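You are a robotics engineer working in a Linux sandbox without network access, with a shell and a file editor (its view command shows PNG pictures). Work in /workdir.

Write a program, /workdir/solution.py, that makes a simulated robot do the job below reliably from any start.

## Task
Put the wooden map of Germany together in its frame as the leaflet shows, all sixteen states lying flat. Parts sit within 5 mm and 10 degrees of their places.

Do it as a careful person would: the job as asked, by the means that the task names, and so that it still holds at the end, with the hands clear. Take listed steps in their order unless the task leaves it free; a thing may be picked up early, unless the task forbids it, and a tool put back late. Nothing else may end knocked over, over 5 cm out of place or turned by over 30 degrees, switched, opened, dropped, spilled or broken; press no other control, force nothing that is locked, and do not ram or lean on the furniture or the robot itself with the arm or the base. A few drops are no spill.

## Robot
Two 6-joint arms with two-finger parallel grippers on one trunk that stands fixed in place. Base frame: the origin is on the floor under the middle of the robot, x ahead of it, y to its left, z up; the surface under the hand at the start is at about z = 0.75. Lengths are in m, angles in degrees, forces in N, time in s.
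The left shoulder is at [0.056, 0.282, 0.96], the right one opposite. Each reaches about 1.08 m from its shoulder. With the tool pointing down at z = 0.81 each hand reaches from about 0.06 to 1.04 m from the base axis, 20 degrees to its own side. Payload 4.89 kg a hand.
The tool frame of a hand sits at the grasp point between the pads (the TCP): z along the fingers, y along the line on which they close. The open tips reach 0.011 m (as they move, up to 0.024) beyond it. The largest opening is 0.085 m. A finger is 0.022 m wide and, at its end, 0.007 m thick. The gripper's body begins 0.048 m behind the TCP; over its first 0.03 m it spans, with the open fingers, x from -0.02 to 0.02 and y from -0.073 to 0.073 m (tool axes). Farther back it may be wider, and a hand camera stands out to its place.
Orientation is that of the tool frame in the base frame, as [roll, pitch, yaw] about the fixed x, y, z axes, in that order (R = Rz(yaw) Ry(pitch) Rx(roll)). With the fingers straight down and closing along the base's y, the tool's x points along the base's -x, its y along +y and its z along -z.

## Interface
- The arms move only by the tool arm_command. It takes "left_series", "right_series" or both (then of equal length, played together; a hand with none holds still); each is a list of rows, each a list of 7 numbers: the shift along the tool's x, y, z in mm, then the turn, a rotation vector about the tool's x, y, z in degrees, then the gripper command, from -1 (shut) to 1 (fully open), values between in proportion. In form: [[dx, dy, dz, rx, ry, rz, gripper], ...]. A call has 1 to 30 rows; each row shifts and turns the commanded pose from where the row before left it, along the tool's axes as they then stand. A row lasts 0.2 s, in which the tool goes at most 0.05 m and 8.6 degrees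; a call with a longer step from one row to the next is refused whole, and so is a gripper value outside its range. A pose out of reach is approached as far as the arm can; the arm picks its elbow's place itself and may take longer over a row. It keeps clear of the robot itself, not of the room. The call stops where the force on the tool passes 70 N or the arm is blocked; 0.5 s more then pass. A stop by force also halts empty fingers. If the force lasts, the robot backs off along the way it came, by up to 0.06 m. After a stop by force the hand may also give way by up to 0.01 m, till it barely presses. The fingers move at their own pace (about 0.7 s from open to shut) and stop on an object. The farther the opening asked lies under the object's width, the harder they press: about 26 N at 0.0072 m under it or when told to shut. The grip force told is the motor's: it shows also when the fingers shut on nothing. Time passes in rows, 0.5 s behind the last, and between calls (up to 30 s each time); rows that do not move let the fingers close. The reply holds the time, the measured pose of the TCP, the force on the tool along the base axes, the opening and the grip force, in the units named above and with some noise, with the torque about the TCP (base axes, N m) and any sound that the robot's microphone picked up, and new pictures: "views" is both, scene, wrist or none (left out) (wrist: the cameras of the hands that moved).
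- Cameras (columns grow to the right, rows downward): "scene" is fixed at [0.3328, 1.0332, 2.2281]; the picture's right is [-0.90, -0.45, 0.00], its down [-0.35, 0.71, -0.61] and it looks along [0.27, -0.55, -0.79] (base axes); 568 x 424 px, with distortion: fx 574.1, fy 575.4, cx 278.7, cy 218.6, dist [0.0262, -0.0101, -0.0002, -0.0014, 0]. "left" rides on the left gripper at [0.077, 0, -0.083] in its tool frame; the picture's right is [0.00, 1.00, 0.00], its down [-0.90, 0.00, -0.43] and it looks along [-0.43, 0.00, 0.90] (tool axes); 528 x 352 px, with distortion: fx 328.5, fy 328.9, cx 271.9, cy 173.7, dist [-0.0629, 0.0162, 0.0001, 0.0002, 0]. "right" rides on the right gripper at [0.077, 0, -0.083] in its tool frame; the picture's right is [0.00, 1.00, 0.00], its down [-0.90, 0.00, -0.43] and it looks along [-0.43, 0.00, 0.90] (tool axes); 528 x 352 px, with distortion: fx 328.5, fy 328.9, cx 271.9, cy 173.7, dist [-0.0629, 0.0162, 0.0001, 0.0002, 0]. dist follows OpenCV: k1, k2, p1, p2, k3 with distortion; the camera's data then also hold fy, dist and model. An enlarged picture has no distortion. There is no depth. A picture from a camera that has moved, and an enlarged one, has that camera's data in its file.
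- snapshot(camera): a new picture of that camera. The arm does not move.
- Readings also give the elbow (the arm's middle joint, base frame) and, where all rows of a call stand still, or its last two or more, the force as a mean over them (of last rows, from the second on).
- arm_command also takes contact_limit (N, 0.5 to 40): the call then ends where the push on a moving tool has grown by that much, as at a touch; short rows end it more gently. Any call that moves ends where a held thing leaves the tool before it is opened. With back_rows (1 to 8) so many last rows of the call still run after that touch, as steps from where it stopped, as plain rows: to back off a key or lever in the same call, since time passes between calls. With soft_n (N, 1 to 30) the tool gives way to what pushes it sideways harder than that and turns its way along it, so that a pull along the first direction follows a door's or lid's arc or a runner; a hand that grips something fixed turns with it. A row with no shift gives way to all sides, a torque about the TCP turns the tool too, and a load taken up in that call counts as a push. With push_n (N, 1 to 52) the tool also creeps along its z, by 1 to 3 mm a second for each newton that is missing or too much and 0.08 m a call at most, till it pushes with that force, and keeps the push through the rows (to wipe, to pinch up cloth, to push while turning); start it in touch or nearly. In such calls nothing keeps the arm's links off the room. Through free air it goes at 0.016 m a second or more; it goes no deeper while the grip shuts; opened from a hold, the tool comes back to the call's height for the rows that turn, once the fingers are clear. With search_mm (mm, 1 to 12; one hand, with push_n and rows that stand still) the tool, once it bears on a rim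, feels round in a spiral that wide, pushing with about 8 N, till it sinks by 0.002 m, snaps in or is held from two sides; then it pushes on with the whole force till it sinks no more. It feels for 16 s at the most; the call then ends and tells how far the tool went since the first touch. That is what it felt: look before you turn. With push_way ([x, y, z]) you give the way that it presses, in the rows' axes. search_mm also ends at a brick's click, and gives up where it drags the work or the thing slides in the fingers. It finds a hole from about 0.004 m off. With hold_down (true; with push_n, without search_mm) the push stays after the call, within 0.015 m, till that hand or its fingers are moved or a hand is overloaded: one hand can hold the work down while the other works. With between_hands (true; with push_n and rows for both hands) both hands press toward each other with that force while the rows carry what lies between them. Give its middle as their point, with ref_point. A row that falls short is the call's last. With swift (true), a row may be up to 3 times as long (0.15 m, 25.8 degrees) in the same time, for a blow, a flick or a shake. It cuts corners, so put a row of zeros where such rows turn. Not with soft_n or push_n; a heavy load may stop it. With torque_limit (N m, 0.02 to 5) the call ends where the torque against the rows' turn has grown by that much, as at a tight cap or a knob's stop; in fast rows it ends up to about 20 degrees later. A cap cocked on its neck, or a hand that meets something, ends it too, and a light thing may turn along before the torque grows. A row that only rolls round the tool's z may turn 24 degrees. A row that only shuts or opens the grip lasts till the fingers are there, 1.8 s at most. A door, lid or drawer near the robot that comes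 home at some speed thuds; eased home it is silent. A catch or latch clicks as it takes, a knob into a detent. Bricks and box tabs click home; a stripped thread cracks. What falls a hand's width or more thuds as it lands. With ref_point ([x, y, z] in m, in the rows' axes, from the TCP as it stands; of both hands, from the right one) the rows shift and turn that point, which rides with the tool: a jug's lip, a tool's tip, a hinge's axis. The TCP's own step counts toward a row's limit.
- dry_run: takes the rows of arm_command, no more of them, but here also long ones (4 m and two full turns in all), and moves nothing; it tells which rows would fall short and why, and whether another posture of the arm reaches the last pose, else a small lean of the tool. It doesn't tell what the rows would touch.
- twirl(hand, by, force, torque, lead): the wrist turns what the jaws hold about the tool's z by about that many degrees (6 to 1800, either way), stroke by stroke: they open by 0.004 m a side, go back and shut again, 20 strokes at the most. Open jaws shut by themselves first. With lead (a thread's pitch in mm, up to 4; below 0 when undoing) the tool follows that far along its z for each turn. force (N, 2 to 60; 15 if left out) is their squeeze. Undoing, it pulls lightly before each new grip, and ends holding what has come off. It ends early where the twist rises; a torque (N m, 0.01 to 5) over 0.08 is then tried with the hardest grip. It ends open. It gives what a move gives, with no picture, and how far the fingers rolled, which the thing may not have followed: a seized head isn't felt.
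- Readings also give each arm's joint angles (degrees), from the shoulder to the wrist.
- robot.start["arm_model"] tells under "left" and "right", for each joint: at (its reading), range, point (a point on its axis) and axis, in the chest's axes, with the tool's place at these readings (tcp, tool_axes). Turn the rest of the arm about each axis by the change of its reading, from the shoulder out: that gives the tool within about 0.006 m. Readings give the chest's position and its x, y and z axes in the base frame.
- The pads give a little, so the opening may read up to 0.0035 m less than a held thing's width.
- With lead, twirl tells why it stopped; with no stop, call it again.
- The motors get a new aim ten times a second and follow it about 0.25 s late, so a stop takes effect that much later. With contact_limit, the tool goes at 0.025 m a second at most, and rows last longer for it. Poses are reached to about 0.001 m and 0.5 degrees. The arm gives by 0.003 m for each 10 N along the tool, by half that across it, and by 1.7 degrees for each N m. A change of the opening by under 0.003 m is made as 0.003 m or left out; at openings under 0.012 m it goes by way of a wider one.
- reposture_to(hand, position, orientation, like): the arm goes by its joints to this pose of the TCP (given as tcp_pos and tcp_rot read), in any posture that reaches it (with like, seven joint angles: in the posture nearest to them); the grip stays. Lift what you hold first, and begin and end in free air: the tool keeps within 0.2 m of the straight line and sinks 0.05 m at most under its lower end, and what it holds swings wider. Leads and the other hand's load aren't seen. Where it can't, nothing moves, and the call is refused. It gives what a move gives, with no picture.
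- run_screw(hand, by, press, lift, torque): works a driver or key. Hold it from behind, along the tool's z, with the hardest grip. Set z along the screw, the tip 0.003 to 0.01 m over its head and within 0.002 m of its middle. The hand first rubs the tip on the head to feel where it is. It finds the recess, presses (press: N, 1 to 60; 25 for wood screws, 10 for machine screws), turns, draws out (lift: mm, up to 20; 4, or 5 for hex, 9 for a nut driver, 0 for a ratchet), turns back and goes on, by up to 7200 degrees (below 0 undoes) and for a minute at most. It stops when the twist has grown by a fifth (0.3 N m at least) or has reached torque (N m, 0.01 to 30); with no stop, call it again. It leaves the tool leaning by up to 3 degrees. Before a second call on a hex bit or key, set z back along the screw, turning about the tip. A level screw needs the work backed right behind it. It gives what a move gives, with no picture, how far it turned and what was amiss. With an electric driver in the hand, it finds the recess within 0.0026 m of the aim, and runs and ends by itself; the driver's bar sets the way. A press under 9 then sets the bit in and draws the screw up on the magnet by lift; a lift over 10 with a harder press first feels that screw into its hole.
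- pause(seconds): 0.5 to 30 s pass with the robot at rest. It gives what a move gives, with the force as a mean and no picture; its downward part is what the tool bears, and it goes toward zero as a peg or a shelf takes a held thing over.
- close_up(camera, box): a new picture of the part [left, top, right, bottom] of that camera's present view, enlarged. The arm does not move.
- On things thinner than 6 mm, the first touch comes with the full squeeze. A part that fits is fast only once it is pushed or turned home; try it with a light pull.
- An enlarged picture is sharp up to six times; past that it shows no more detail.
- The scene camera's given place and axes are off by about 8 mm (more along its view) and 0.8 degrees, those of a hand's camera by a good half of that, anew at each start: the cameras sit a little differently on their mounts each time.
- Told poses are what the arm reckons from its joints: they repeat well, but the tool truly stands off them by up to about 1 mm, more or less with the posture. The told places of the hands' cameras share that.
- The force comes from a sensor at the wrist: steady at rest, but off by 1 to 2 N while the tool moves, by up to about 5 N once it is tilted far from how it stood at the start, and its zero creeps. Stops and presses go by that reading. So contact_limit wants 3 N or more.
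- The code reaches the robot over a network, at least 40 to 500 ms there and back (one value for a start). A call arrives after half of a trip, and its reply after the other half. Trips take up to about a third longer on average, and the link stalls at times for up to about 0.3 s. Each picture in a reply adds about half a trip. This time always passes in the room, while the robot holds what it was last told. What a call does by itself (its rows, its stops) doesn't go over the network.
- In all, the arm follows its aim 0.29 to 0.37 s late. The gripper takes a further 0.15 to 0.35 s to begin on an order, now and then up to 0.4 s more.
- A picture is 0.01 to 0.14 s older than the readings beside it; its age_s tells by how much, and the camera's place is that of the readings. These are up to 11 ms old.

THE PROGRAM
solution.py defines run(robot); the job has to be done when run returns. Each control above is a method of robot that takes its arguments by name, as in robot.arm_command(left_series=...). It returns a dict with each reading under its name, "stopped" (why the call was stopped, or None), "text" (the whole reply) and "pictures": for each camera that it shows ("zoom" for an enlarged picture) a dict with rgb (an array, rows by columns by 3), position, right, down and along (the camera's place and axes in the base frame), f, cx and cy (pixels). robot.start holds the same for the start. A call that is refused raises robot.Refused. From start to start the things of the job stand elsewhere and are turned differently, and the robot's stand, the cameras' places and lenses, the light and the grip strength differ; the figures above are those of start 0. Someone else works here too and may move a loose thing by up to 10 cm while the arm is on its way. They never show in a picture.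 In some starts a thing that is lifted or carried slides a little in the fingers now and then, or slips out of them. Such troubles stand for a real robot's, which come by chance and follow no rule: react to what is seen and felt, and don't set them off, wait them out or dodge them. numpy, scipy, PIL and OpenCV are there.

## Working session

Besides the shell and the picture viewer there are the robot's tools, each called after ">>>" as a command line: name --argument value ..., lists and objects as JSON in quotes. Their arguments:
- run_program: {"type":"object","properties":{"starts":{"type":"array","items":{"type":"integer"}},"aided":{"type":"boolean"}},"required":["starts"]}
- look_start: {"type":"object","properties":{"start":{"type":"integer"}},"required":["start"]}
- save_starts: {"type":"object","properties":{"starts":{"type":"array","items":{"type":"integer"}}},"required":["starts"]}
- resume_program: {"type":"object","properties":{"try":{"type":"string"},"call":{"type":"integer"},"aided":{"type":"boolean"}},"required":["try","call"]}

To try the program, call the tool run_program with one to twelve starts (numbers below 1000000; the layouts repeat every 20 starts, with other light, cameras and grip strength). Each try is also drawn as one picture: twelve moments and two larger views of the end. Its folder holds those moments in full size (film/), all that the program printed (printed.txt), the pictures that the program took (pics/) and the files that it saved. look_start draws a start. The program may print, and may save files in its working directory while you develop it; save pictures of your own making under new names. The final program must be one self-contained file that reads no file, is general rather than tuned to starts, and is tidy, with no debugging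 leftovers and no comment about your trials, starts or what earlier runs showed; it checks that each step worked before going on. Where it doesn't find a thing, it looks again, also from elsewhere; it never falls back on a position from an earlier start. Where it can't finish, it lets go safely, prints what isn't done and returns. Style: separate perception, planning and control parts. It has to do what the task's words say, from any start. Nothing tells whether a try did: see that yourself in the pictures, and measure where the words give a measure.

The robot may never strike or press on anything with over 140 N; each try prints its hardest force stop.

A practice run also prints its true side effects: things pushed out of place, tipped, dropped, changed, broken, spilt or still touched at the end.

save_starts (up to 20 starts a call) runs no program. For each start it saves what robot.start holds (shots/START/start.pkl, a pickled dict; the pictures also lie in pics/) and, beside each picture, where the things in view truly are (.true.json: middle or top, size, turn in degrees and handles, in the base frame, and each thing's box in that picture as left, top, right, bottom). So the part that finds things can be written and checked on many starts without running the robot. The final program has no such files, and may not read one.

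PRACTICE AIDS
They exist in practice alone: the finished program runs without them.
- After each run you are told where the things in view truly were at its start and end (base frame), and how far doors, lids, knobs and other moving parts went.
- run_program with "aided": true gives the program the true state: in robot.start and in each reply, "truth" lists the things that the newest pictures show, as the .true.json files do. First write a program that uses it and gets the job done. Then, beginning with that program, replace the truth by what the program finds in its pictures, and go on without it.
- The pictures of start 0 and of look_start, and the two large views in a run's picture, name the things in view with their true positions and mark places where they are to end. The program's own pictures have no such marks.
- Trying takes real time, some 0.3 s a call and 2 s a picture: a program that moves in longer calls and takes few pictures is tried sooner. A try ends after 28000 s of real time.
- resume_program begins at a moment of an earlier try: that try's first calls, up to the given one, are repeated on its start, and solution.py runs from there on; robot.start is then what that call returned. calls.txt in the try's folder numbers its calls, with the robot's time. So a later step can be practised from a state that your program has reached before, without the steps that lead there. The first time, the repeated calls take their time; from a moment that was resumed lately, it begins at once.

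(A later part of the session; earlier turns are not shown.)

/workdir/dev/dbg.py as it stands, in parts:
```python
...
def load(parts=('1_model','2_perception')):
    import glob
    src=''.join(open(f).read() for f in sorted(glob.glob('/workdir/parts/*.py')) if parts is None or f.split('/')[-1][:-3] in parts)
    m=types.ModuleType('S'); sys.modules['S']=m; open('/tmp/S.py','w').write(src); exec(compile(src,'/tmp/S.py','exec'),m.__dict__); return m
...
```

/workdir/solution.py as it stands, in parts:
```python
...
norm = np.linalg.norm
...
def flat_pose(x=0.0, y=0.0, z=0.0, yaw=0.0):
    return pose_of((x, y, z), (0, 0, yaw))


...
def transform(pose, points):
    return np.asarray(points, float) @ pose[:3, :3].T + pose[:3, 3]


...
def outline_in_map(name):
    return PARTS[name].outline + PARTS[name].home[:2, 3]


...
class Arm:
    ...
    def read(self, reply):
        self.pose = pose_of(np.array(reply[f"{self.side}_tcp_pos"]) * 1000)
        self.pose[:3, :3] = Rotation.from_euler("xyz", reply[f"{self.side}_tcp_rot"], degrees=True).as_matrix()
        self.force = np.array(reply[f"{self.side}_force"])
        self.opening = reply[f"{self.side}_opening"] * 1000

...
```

```bash
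cd /workdir; md5sum solution.py runs/020_start401/solution.py; cat > t36.py <<'E'
import numpy as np, solution as S
K=dict(BY="Bavaria",NI="Lower Saxony",NW="North Rhine-Westphalia",BW="Baden-Wuerttemberg",BB="Brandenburg",MV="Mecklenburg",ST="Saxony-Anhalt",HE="Hesse",RP="Rhineland-Palatinate",SN="Saxony",TH="Thuringia",SH="Schleswig-Holstein",SL="Saarland",HH="Hamburg",HB="Bremen",BE="Berlin")
D="""401 656 -3 -89|BY 570 -29 -89|NI 716 31 -89|NW 666 67 -89|BW 559 31 -89|BB 709 -65 -88|MV 767 -51 -89|ST 692 -36 -89|HE 633 32 -89|RP 608 75 -88|SN 651 -78 -88|TH 649 -23 -89|SH 775 16 -88|SL 585 84 -89|HH 751 11|HB 733 39
403 664 57 -90|BY 578 33 -90|NI 724 90 -90|BW 568 93 -89|BB 717 -6 -90|MV 774 8 -90|ST 700 23 -90|HE 642 93 -90|RP 618 136 -89|SH 784 74 -89|SL 595 145 -89|HH 760 69|HB 742 98|BE 720 -16
404 653 -3 -88|BY 568 -29 -88|NI 712 30 -88|NW 663 66 -88|BW 556 30 -88|BB 708 -66 -88|MV 765 -51 -88|ST 689 -36 -88|HE 629 32 -89|RP 605 74 -88|SH 772 16 -88|SL 582 84 -88|HH 748 11|HB 729 38|BE 711 -75
406 684 -55 -90|BY 597 -79 -90|NI 744 -23 -90|NW 695 15 -90|BW 587 -19 -90|BB 736 -119 -90|MV 793 -106 -90|ST 719 -90 -90|HE 661 -19 -90|RP 637 23 -90|SN 677 -131 -91|SH 803 -40 -90|SL 615 34 -90|HH 779 -44|HB 762 -15|BE 739 -129
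407 678 55 -90|BY 592 32 -90|NI 739 88 -90|NW 690 125 -90|BW 582 91 -90|BB 730 -9 -90|MV 788 4 -90|ST 714 20 -90|HE 655 91 -90|RP 632 134 -90|SN 670 -20 -90|TH 671 35 -91|SH 798 70 -90|SL 610 144 -90|HH 773 66|HB 756 95
408 679 -48 -92|BY 591 -68 -93|NI 741 -17 -93|NW 694 22 -93|BW 584 -7 -92|BB 729 -114 -93|MV 786 -103 -92|ST 713 -84 -92|HE 658 -11 -92|RP 636 33 -92|SN 669 -122 -93|TH 672 -67 -93|SH 799 -37 -92|SL 613 43 -92|HH 774 -40|HB 759 -11
413 593 54 -91|BY 506 32 -91|NI 654 86 -91|NW 606 124 -91|BW 497 92 -91|BB 644 -11 -91|MV 701 1 -91|ST 628 19 -91|HE 571 90 -92|RP 548 134 -92|SN 584 -21 -91|TH 585 35 -91|SH 712 68 -91|SL 526 144 -90|HH 688 64|HB 672 93
415 675 -50 -92|BY 588 -70 -92|NI 736 -20 -92|NW 690 20 -93|BW 580 -10 -92|BB 724 -115 -92|MV 782 -105 -92|ST 709 -86 -92|HE 654 -13 -92|RP 633 31 -93|SN 665 -125 -93|TH 668 -69 -93|SH 795 -39 -93|SL 611 42 -92|HH 771 -42|HB 754 -13
429 766 -98 -87|BY 681 -127 -86|NI 825 -62 -86|NW 774 -28 -87|BW 668 -68 -86|BB 822 -158 -87|MV 878 -142 -87|ST 804 -130 -87|HE 742 -64 -86|RP 716 -22 -87|SN 763 -173 -87|TH 761 -117 -87|SH 884 -75 -86|SL 693 -12 -86|HH 861 -81|HB 842 -53
430 762 -47 -88|BY 676 -73 -88|NI 821 -12 -88|NW 772 23 -88|BW 664 -14 -88|BB 816 -109 -88|MV 872 -95 -88|ST 798 -80 -88|HE 738 -11 -89|RP 714 31 -89|SN 756 -122 -88|TH 756 -66 -88|SH 881 -28 -88|SL 691 40 -88|HH 856 -33|HB 839 -4
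442 783 12 -91|BY 696 -9 -91|NI 844 44 -92|NW 796 82 -92|BW 688 50 -91|BB 833 -53 -91|MV 891 -41 -91|ST 817 -23 -91|HE 762 49 -92|RP 739 92 -91|SN 774 -63 -92|TH 776 -7 -92|SH 903 25 -91|SL 717 102 -90|HH 878 22|HB 862 51
456 702 9 -92|BY 615 -11 -92|NI 764 39 -93|NW 718 78 -92|BW 608 49 -92|BB 752 -58 -92|MV 810 -46 -92|ST 736 -26 -92|HE 682 46 -93|RP 660 89 -92|SN 692 -66 -93|TH 695 -10 -92|SH 823 20 -92|SL 637 100 -92|HH 798 16|HB 782 46"""
for line in D.split("\n"):
    head,*ps=line.split("|"); n,x,y,yaw=map(float,head.split()); F=S.flat_pose(x,y,0,yaw); off={}; turn=0
    for p in ps:
        k,*v=p.split(); v=list(map(float,v)); o=S.outline_in_map(K[k]); c=(o.min(0)+o.max(0))/2
        off[k]=np.linalg.norm(S.transform(F,(*c,0))[:2]-v[:2])
        if len(v)>2: turn=max(turn,abs(v[2]-yaw))
    w=max(off,key=off.get); print(int(n),f"worst {w} {off[w]:.1f} mm, turn {turn:.0f}; not listed:",[k for k in K if k not in off])
E
python3 t36.py
python3 - <<'E'
import glob,cv2,numpy as np
ims=[]
for d in sorted(glob.glob('/workdir/runs/020_start*')):
    fs=sorted(f for f in glob.glob(d+'/pics/*.png'))
    print(d[-3:],len(fs),[f.split('/')[-1] for f in fs[-2:]])
E
```

```text
b4a3cc3b932e4d8a6dad7ceea5b78d25  solution.py
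b4a3cc3b932e4d8a6dad7ceea5b78d25  runs/020_start401/solution.py
401 worst SL 1.4 mm, turn 1; not listed: ['BE']
403 worst MV 1.9 mm, turn 1; not listed: ['NW', 'SN', 'TH']
404 worst HB 2.0 mm, turn 1; not listed: ['SN', 'TH']
406 worst RP 1.4 mm, turn 1; not listed: ['TH']
407 worst SN 1.3 mm, turn 1; not listed: ['BE']
408 worst BW 1.8 mm, turn 1; not listed: ['BE']
413 worst TH 1.4 mm, turn 1; not listed: ['BE']
415 worst BB 1.5 mm, turn 1; not listed: ['BE']
429 worst SH 1.3 mm, turn 1; not listed: ['BE']
430 worst SN 2.0 mm, turn 1; not listed: ['BE']
442 worst BB 1.5 mm, turn 1; not listed: ['BE']
456 worst NW 1.5 mm, turn 1; not listed: ['BE']
401 120 ['431_zoom.png', '432_zoom.png']
403 117 ['425_zoom.png', '426_zoom.png']
404 127 ['443_zoom.png', '444_zoom.png']
406 123 ['430_zoom.png', '431_zoom.png']
407 118 ['420_zoom.png', '421_zoom.png']
408 120 ['425_zoom.png', '426_zoom.png']
413 121 ['431_zoom.png', '432_zoom.png']
415 117 ['426_zoom.png', '427_zoom.png']
429 138 ['479_zoom.png', '480_zoom.png']
430 129 ['445_zoom.png', '446_zoom.png']
442 127 ['473_zoom.png', '474_zoom.png']
456 127 ['447_zoom.png', '448_zoom.png']
```

View /workdir/runs/020_start429/film.png

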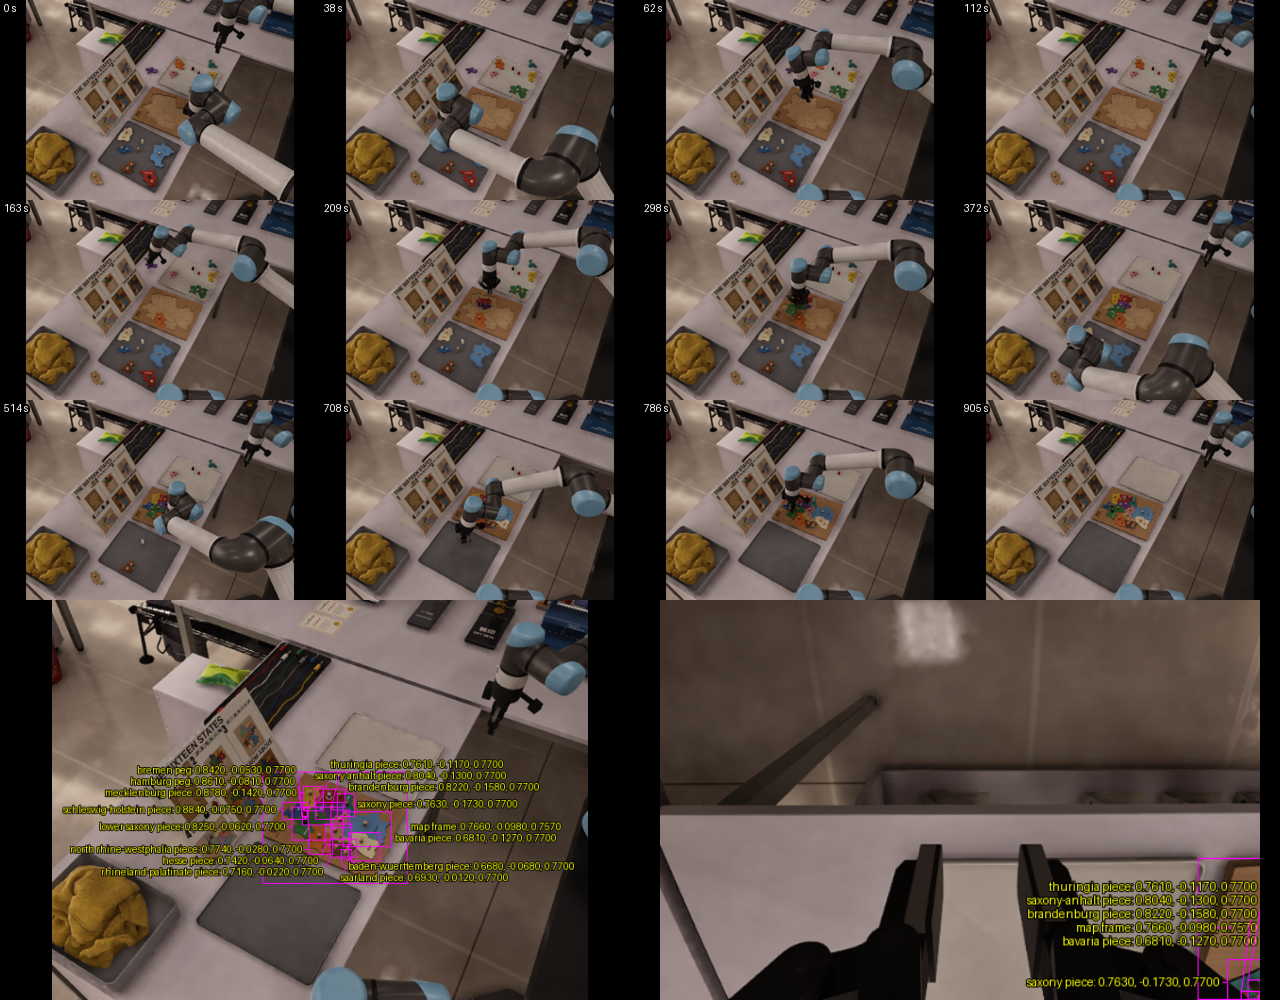

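```bash
cd /workdir; python3 - <<'E'
import glob,cv2,numpy as np
def tile(f,t,size):
    im=cv2.resize(cv2.imread(f),size,interpolation=cv2.INTER_AREA); cv2.putText(im,t,(4,18),0,0.6,(0,255,255),2); return im
P={d[-3:]:sorted(glob.glob(d+'/pics/*_zoom.png')) for d in sorted(glob.glob('runs/020_start*'))}
a=[tile(fs[-9],n,(396,264)) for n,fs in P.items()]
cv2.imwrite('v/final_berlin.png',np.vstack([np.hstack(a[i:i+4]) for i in (0,4,8)]))
b=[tile(P[n][k],n,(528,352)) for k in (-12,-8) for n in ('403','404','406')]
cv2.imwrite('v/final_rest.png',np.vstack([np.hstack(b[:3]),np.hstack(b[3:])]))
E
```

```text
(no output)
```

View /workdir/v/final_berlin.png

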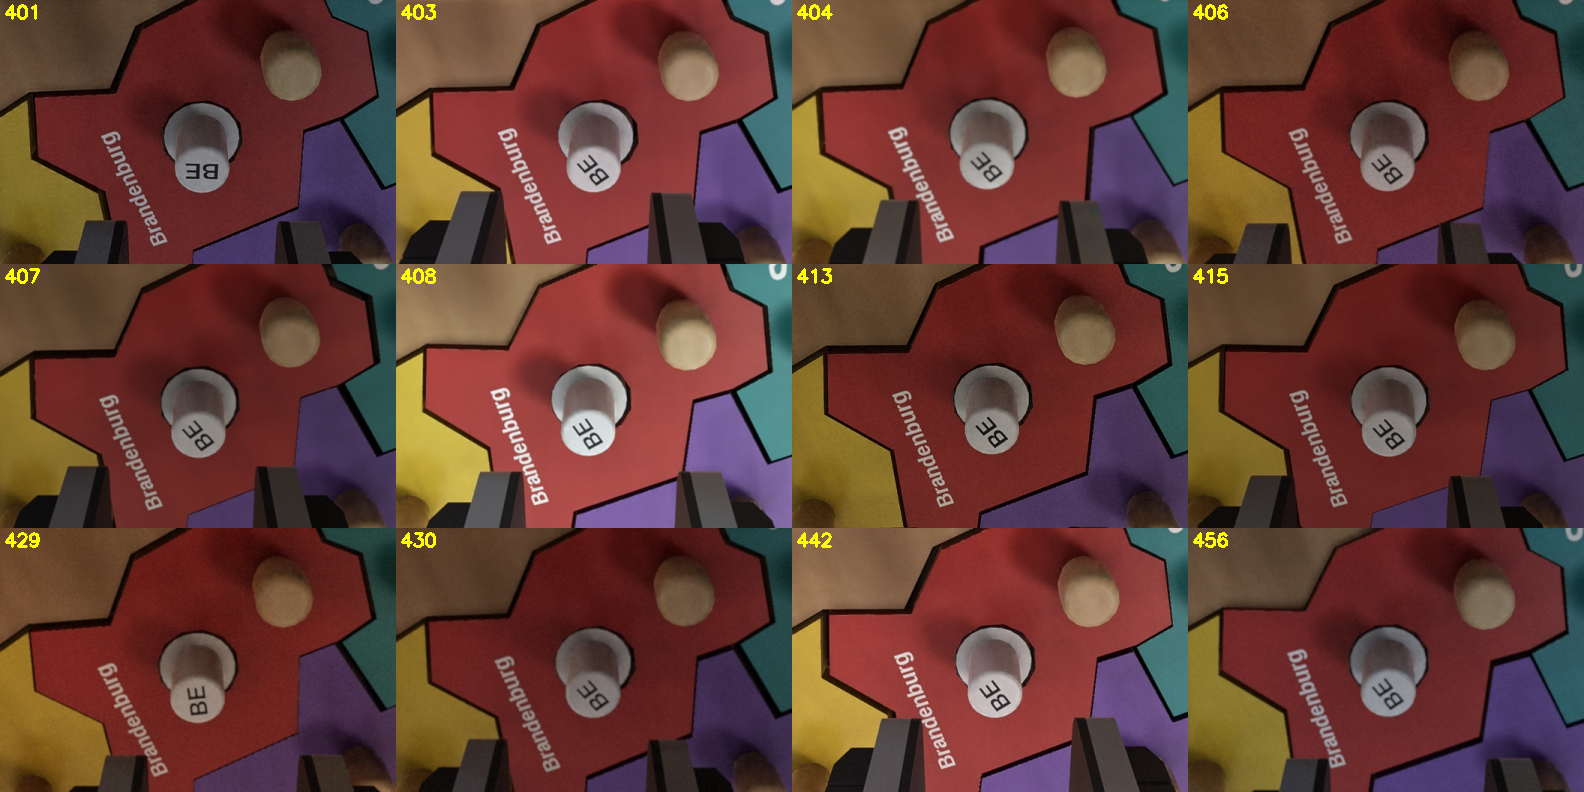

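View /workdir/v/final_rest.png

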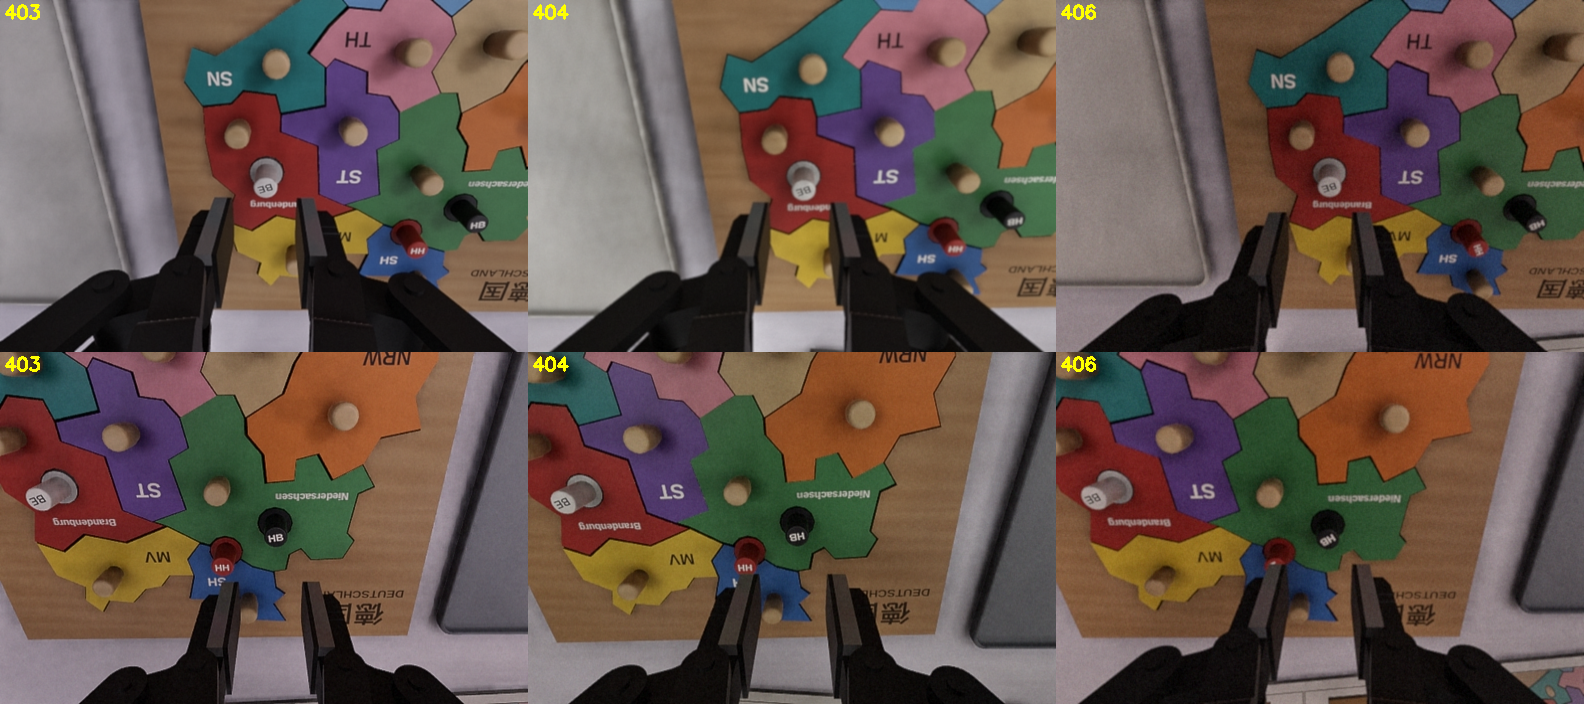

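```bash
cd /workdir; python3 - <<'E'
import json,glob
t=json.load(open(glob.glob('shots/0/pics/*scene*.true.json')[0]))
print(type(t), list(t)[:10] if isinstance(t,dict) else len(t))
th=t['things'] if isinstance(t,dict) else t
for x in th:
    if 'peg' in x['name'] or 'saarland' in x['name']: print(x)
E
ls -la v | grep -i "leaf" | head; ls pics | head; ls runs | head -12; ls runs/001*/pics | head -40
```

```text
<class 'dict'> ['time_s', 'things']
{'name': 'saarland piece', 'centre': [0.788, 0.338, 0.766], 'size': [0.024, 0.025, 0.024], 'yaw': -70.0, 'tilt': 0, 'foot_top_z': [0.754, 0.778], 'box': [242, 295, 250, 304]}
{'name': 'hamburg peg', 'centre': [0.903, -0.254, 0.766], 'size': [0.018, 0.018, 0.024], 'yaw': -149.0, 'tilt': 0, 'foot_top_z': [0.754, 0.778], 'box': [294, 150, 299, 158]}
{'name': 'bremen peg', 'centre': [0.784, -0.308, 0.766], 'size': [0.018, 0.018, 0.024], 'yaw': 88.0, 'tilt': 0, 'foot_top_z': [0.754, 0.778], 'box': [331, 151, 336, 158]}
002_start3
003_start3
004_start3
005_start13
006_start3
007_start3
007_start4
007_start5
008_start5
009_start101
009_start102
009_start109ls: cannot access 'runs/001*/pics': No such file or directory
```

```bash
cd /workdir; ls v | tr '\n' ' ' | cut -c1-1500; echo; ls runs/002_start3/pics | grep png | tr '\n' ' '; echo; ls runs/003_start3/pics | grep png | tr '\n' ' '; ls runs/004_start3/pics | grep png | tr '\n' ' '; echo; cat runs/002_start3/solution.py | head -60
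```

```text
a.png b.png f0.png f1.png f2.png final_berlin.png final_rest.png frame0.png frame1.png h.png h_BB73.png h_BW-35.png h_NI-11.png h_NI-40.png h_SH-11.png m0.png m1.png m2.png m3.png p_BB.png p_BW.png p_BY.png p_HE.png p_MV.png p_NI.png p_NW.png p_RP.png p_SH.png p_SL.png p_SN.png p_ST.png p_TH.png r0.png 

000_left.png 000_right.png 000_scene.png 
000_left.png 000_right.png 000_scene.png 001_zoom.png 002_zoom.png 003_zoom.png 005_left.png 007_zoom.png 008_zoom.png 009_left.png 010_zoom.png 011_zoom.png 013_zoom.png 014_left.png 015_scene.png 000_left.png 000_right.png 000_scene.png 005_zoom.png 006_zoom.png 007_zoom.png 008_zoom.png 009_zoom.png 010_zoom.png 011_zoom.png 012_zoom.png 013_zoom.png 014_zoom.png 015_zoom.png 016_zoom.png 017_zoom.png 021_zoom.png 022_zoom.png 023_zoom.png 025_zoom.png 026_zoom.png 027_zoom.png 028_zoom.png 029_zoom.png 030_zoom.png 031_zoom.png 032_zoom.png 033_zoom.png 034_zoom.png 038_zoom.png 039_zoom.png 040_zoom.png 041_zoom.png 042_zoom.png 046_zoom.png 047_zoom.png 048_zoom.png 049_zoom.png 050_zoom.png 054_zoom.png 055_zoom.png 056_zoom.png 057_zoom.png 058_zoom.png 062_zoom.png 066_zoom.png 067_zoom.png 068_zoom.png 069_zoom.png 070_zoom.png 074_zoom.png 075_zoom.png 076_zoom.png 077_zoom.png 078_zoom.png 082_zoom.png 083_zoom.png 084_zoom.png 085_zoom.png 086_zoom.png 090_zoom.png 094_zoom.png 097_zoom.png 101_zoom.png 106_zoom.png 107_zoom.png 108_zoom.png 109_zoom.png 110_zoom.png 114_zoom.png 115_zoom.png 116_zoom.png 117_zoom.png 118_zoom.png 122_zoom.png 123_zoom.png 124_zoom.png 125_zoom.png 126_zoom.png 130_zoom.png 131_zoom.png 132_zoom.png 133_zoom.png 134_zoom.png 138_zoom.png 139_zoom.png 140_zoom.png 141_zoom.png 142_zoom.png 146_zoom.png 147_zoom.png 148_zoom.png 149_zoom.png 150_zoom.png 154_zoom.png 157_zoom.png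 161_zoom.png 164_zoom.png 168_zoom.png cat: runs/002_start3/solution.py: No such file or directory
```

```bash
cd /workdir; python3 - <<'E'
import cv2,numpy as np,glob
fs=sorted(glob.glob('runs/003_start3/pics/*_zoom.png'))
ims=[]
for f in fs:
    im=cv2.resize(cv2.imread(f),(528,352)); cv2.putText(im,f[-12:],(4,18),0,0.6,(0,255,255),2); ims.append(im)
while len(ims)%3: ims.append(np.zeros_like(ims[0]))
cv2.imwrite('v/leaflet_views.png',np.vstack([np.hstack(ims[i:i+3]) for i in range(0,len(ims),3)]))
E
```

```text
(no output)
```

View /workdir/v/leaflet_views.png

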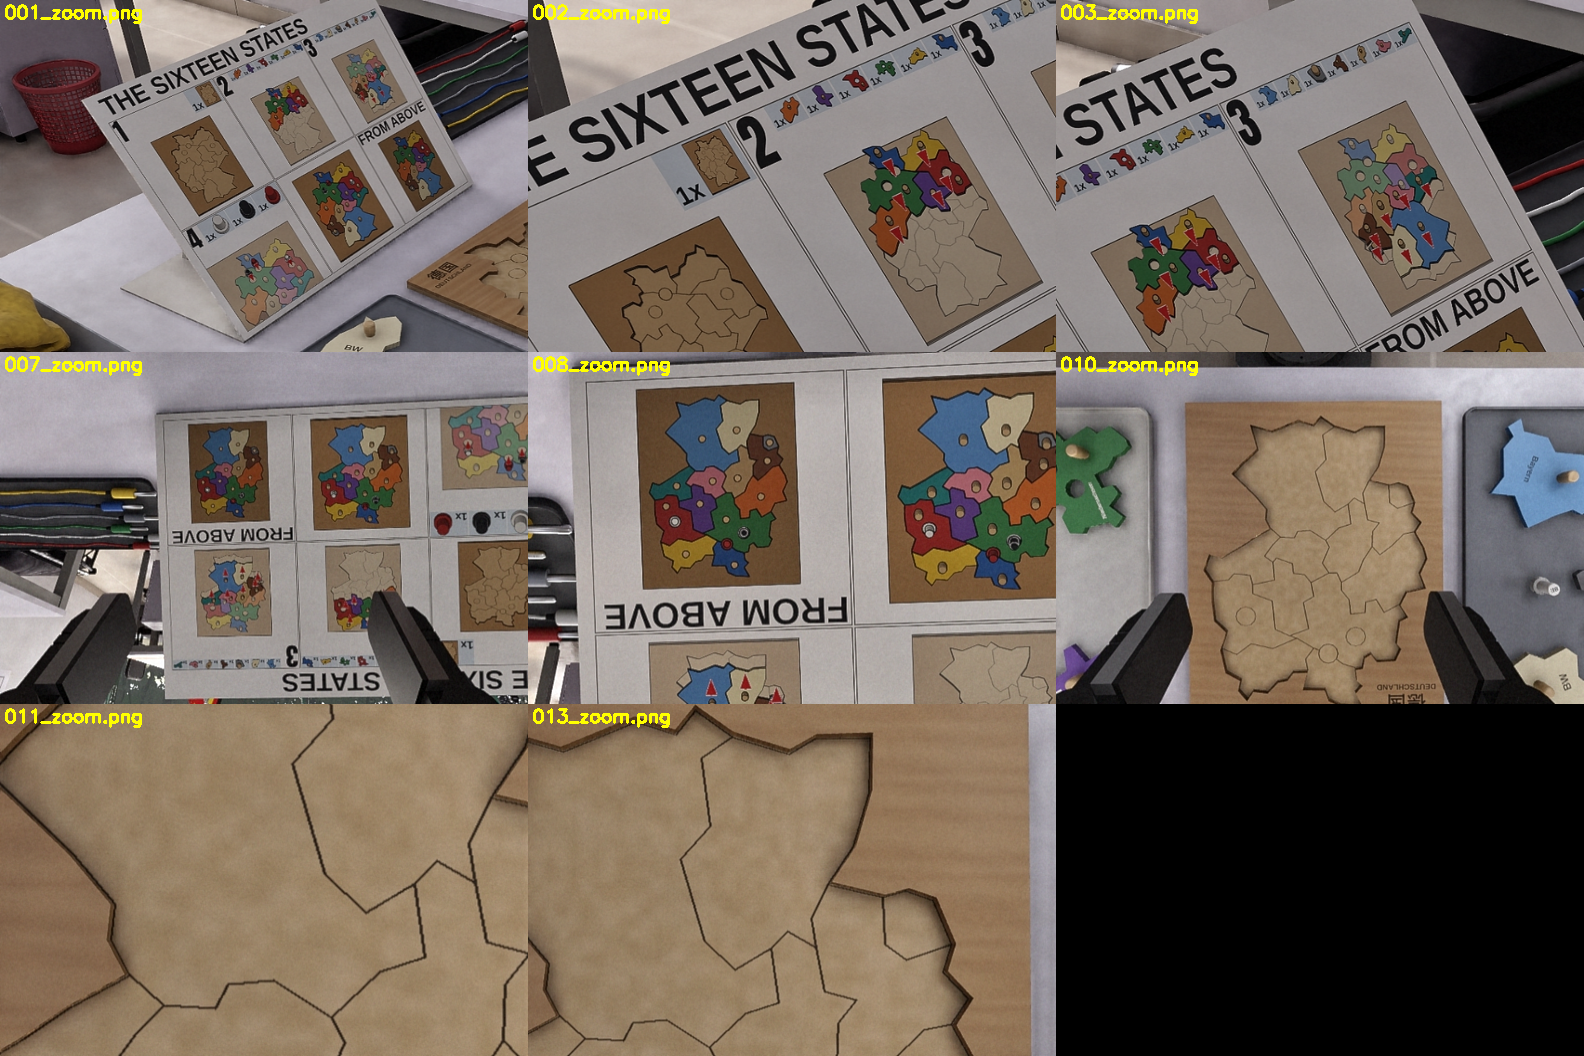

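```bash
cd /workdir && md5sum solution.py solution_v15.txt && python3 -c "import ast,sys; ast.parse(open('solution.py').read()); print('parses')" && wc -l solution.py && grep -nE "open\(|pickle|np\.load|imread|imwrite|truth" solution.py; echo "grep done"; ls -d */ | head -50
```

```text
b4a3cc3b932e4d8a6dad7ceea5b78d25  solution.py
b4a3cc3b932e4d8a6dad7ceea5b78d25  solution_v15.txt
parses
2008 solution.py
grep done
dev/
parts/
parts_v10/
parts_v11/
parts_v12/
parts_v13/
parts_v14/
parts_v15/
parts_v9/
pics/
runs/
shots/
start0/
v/
```

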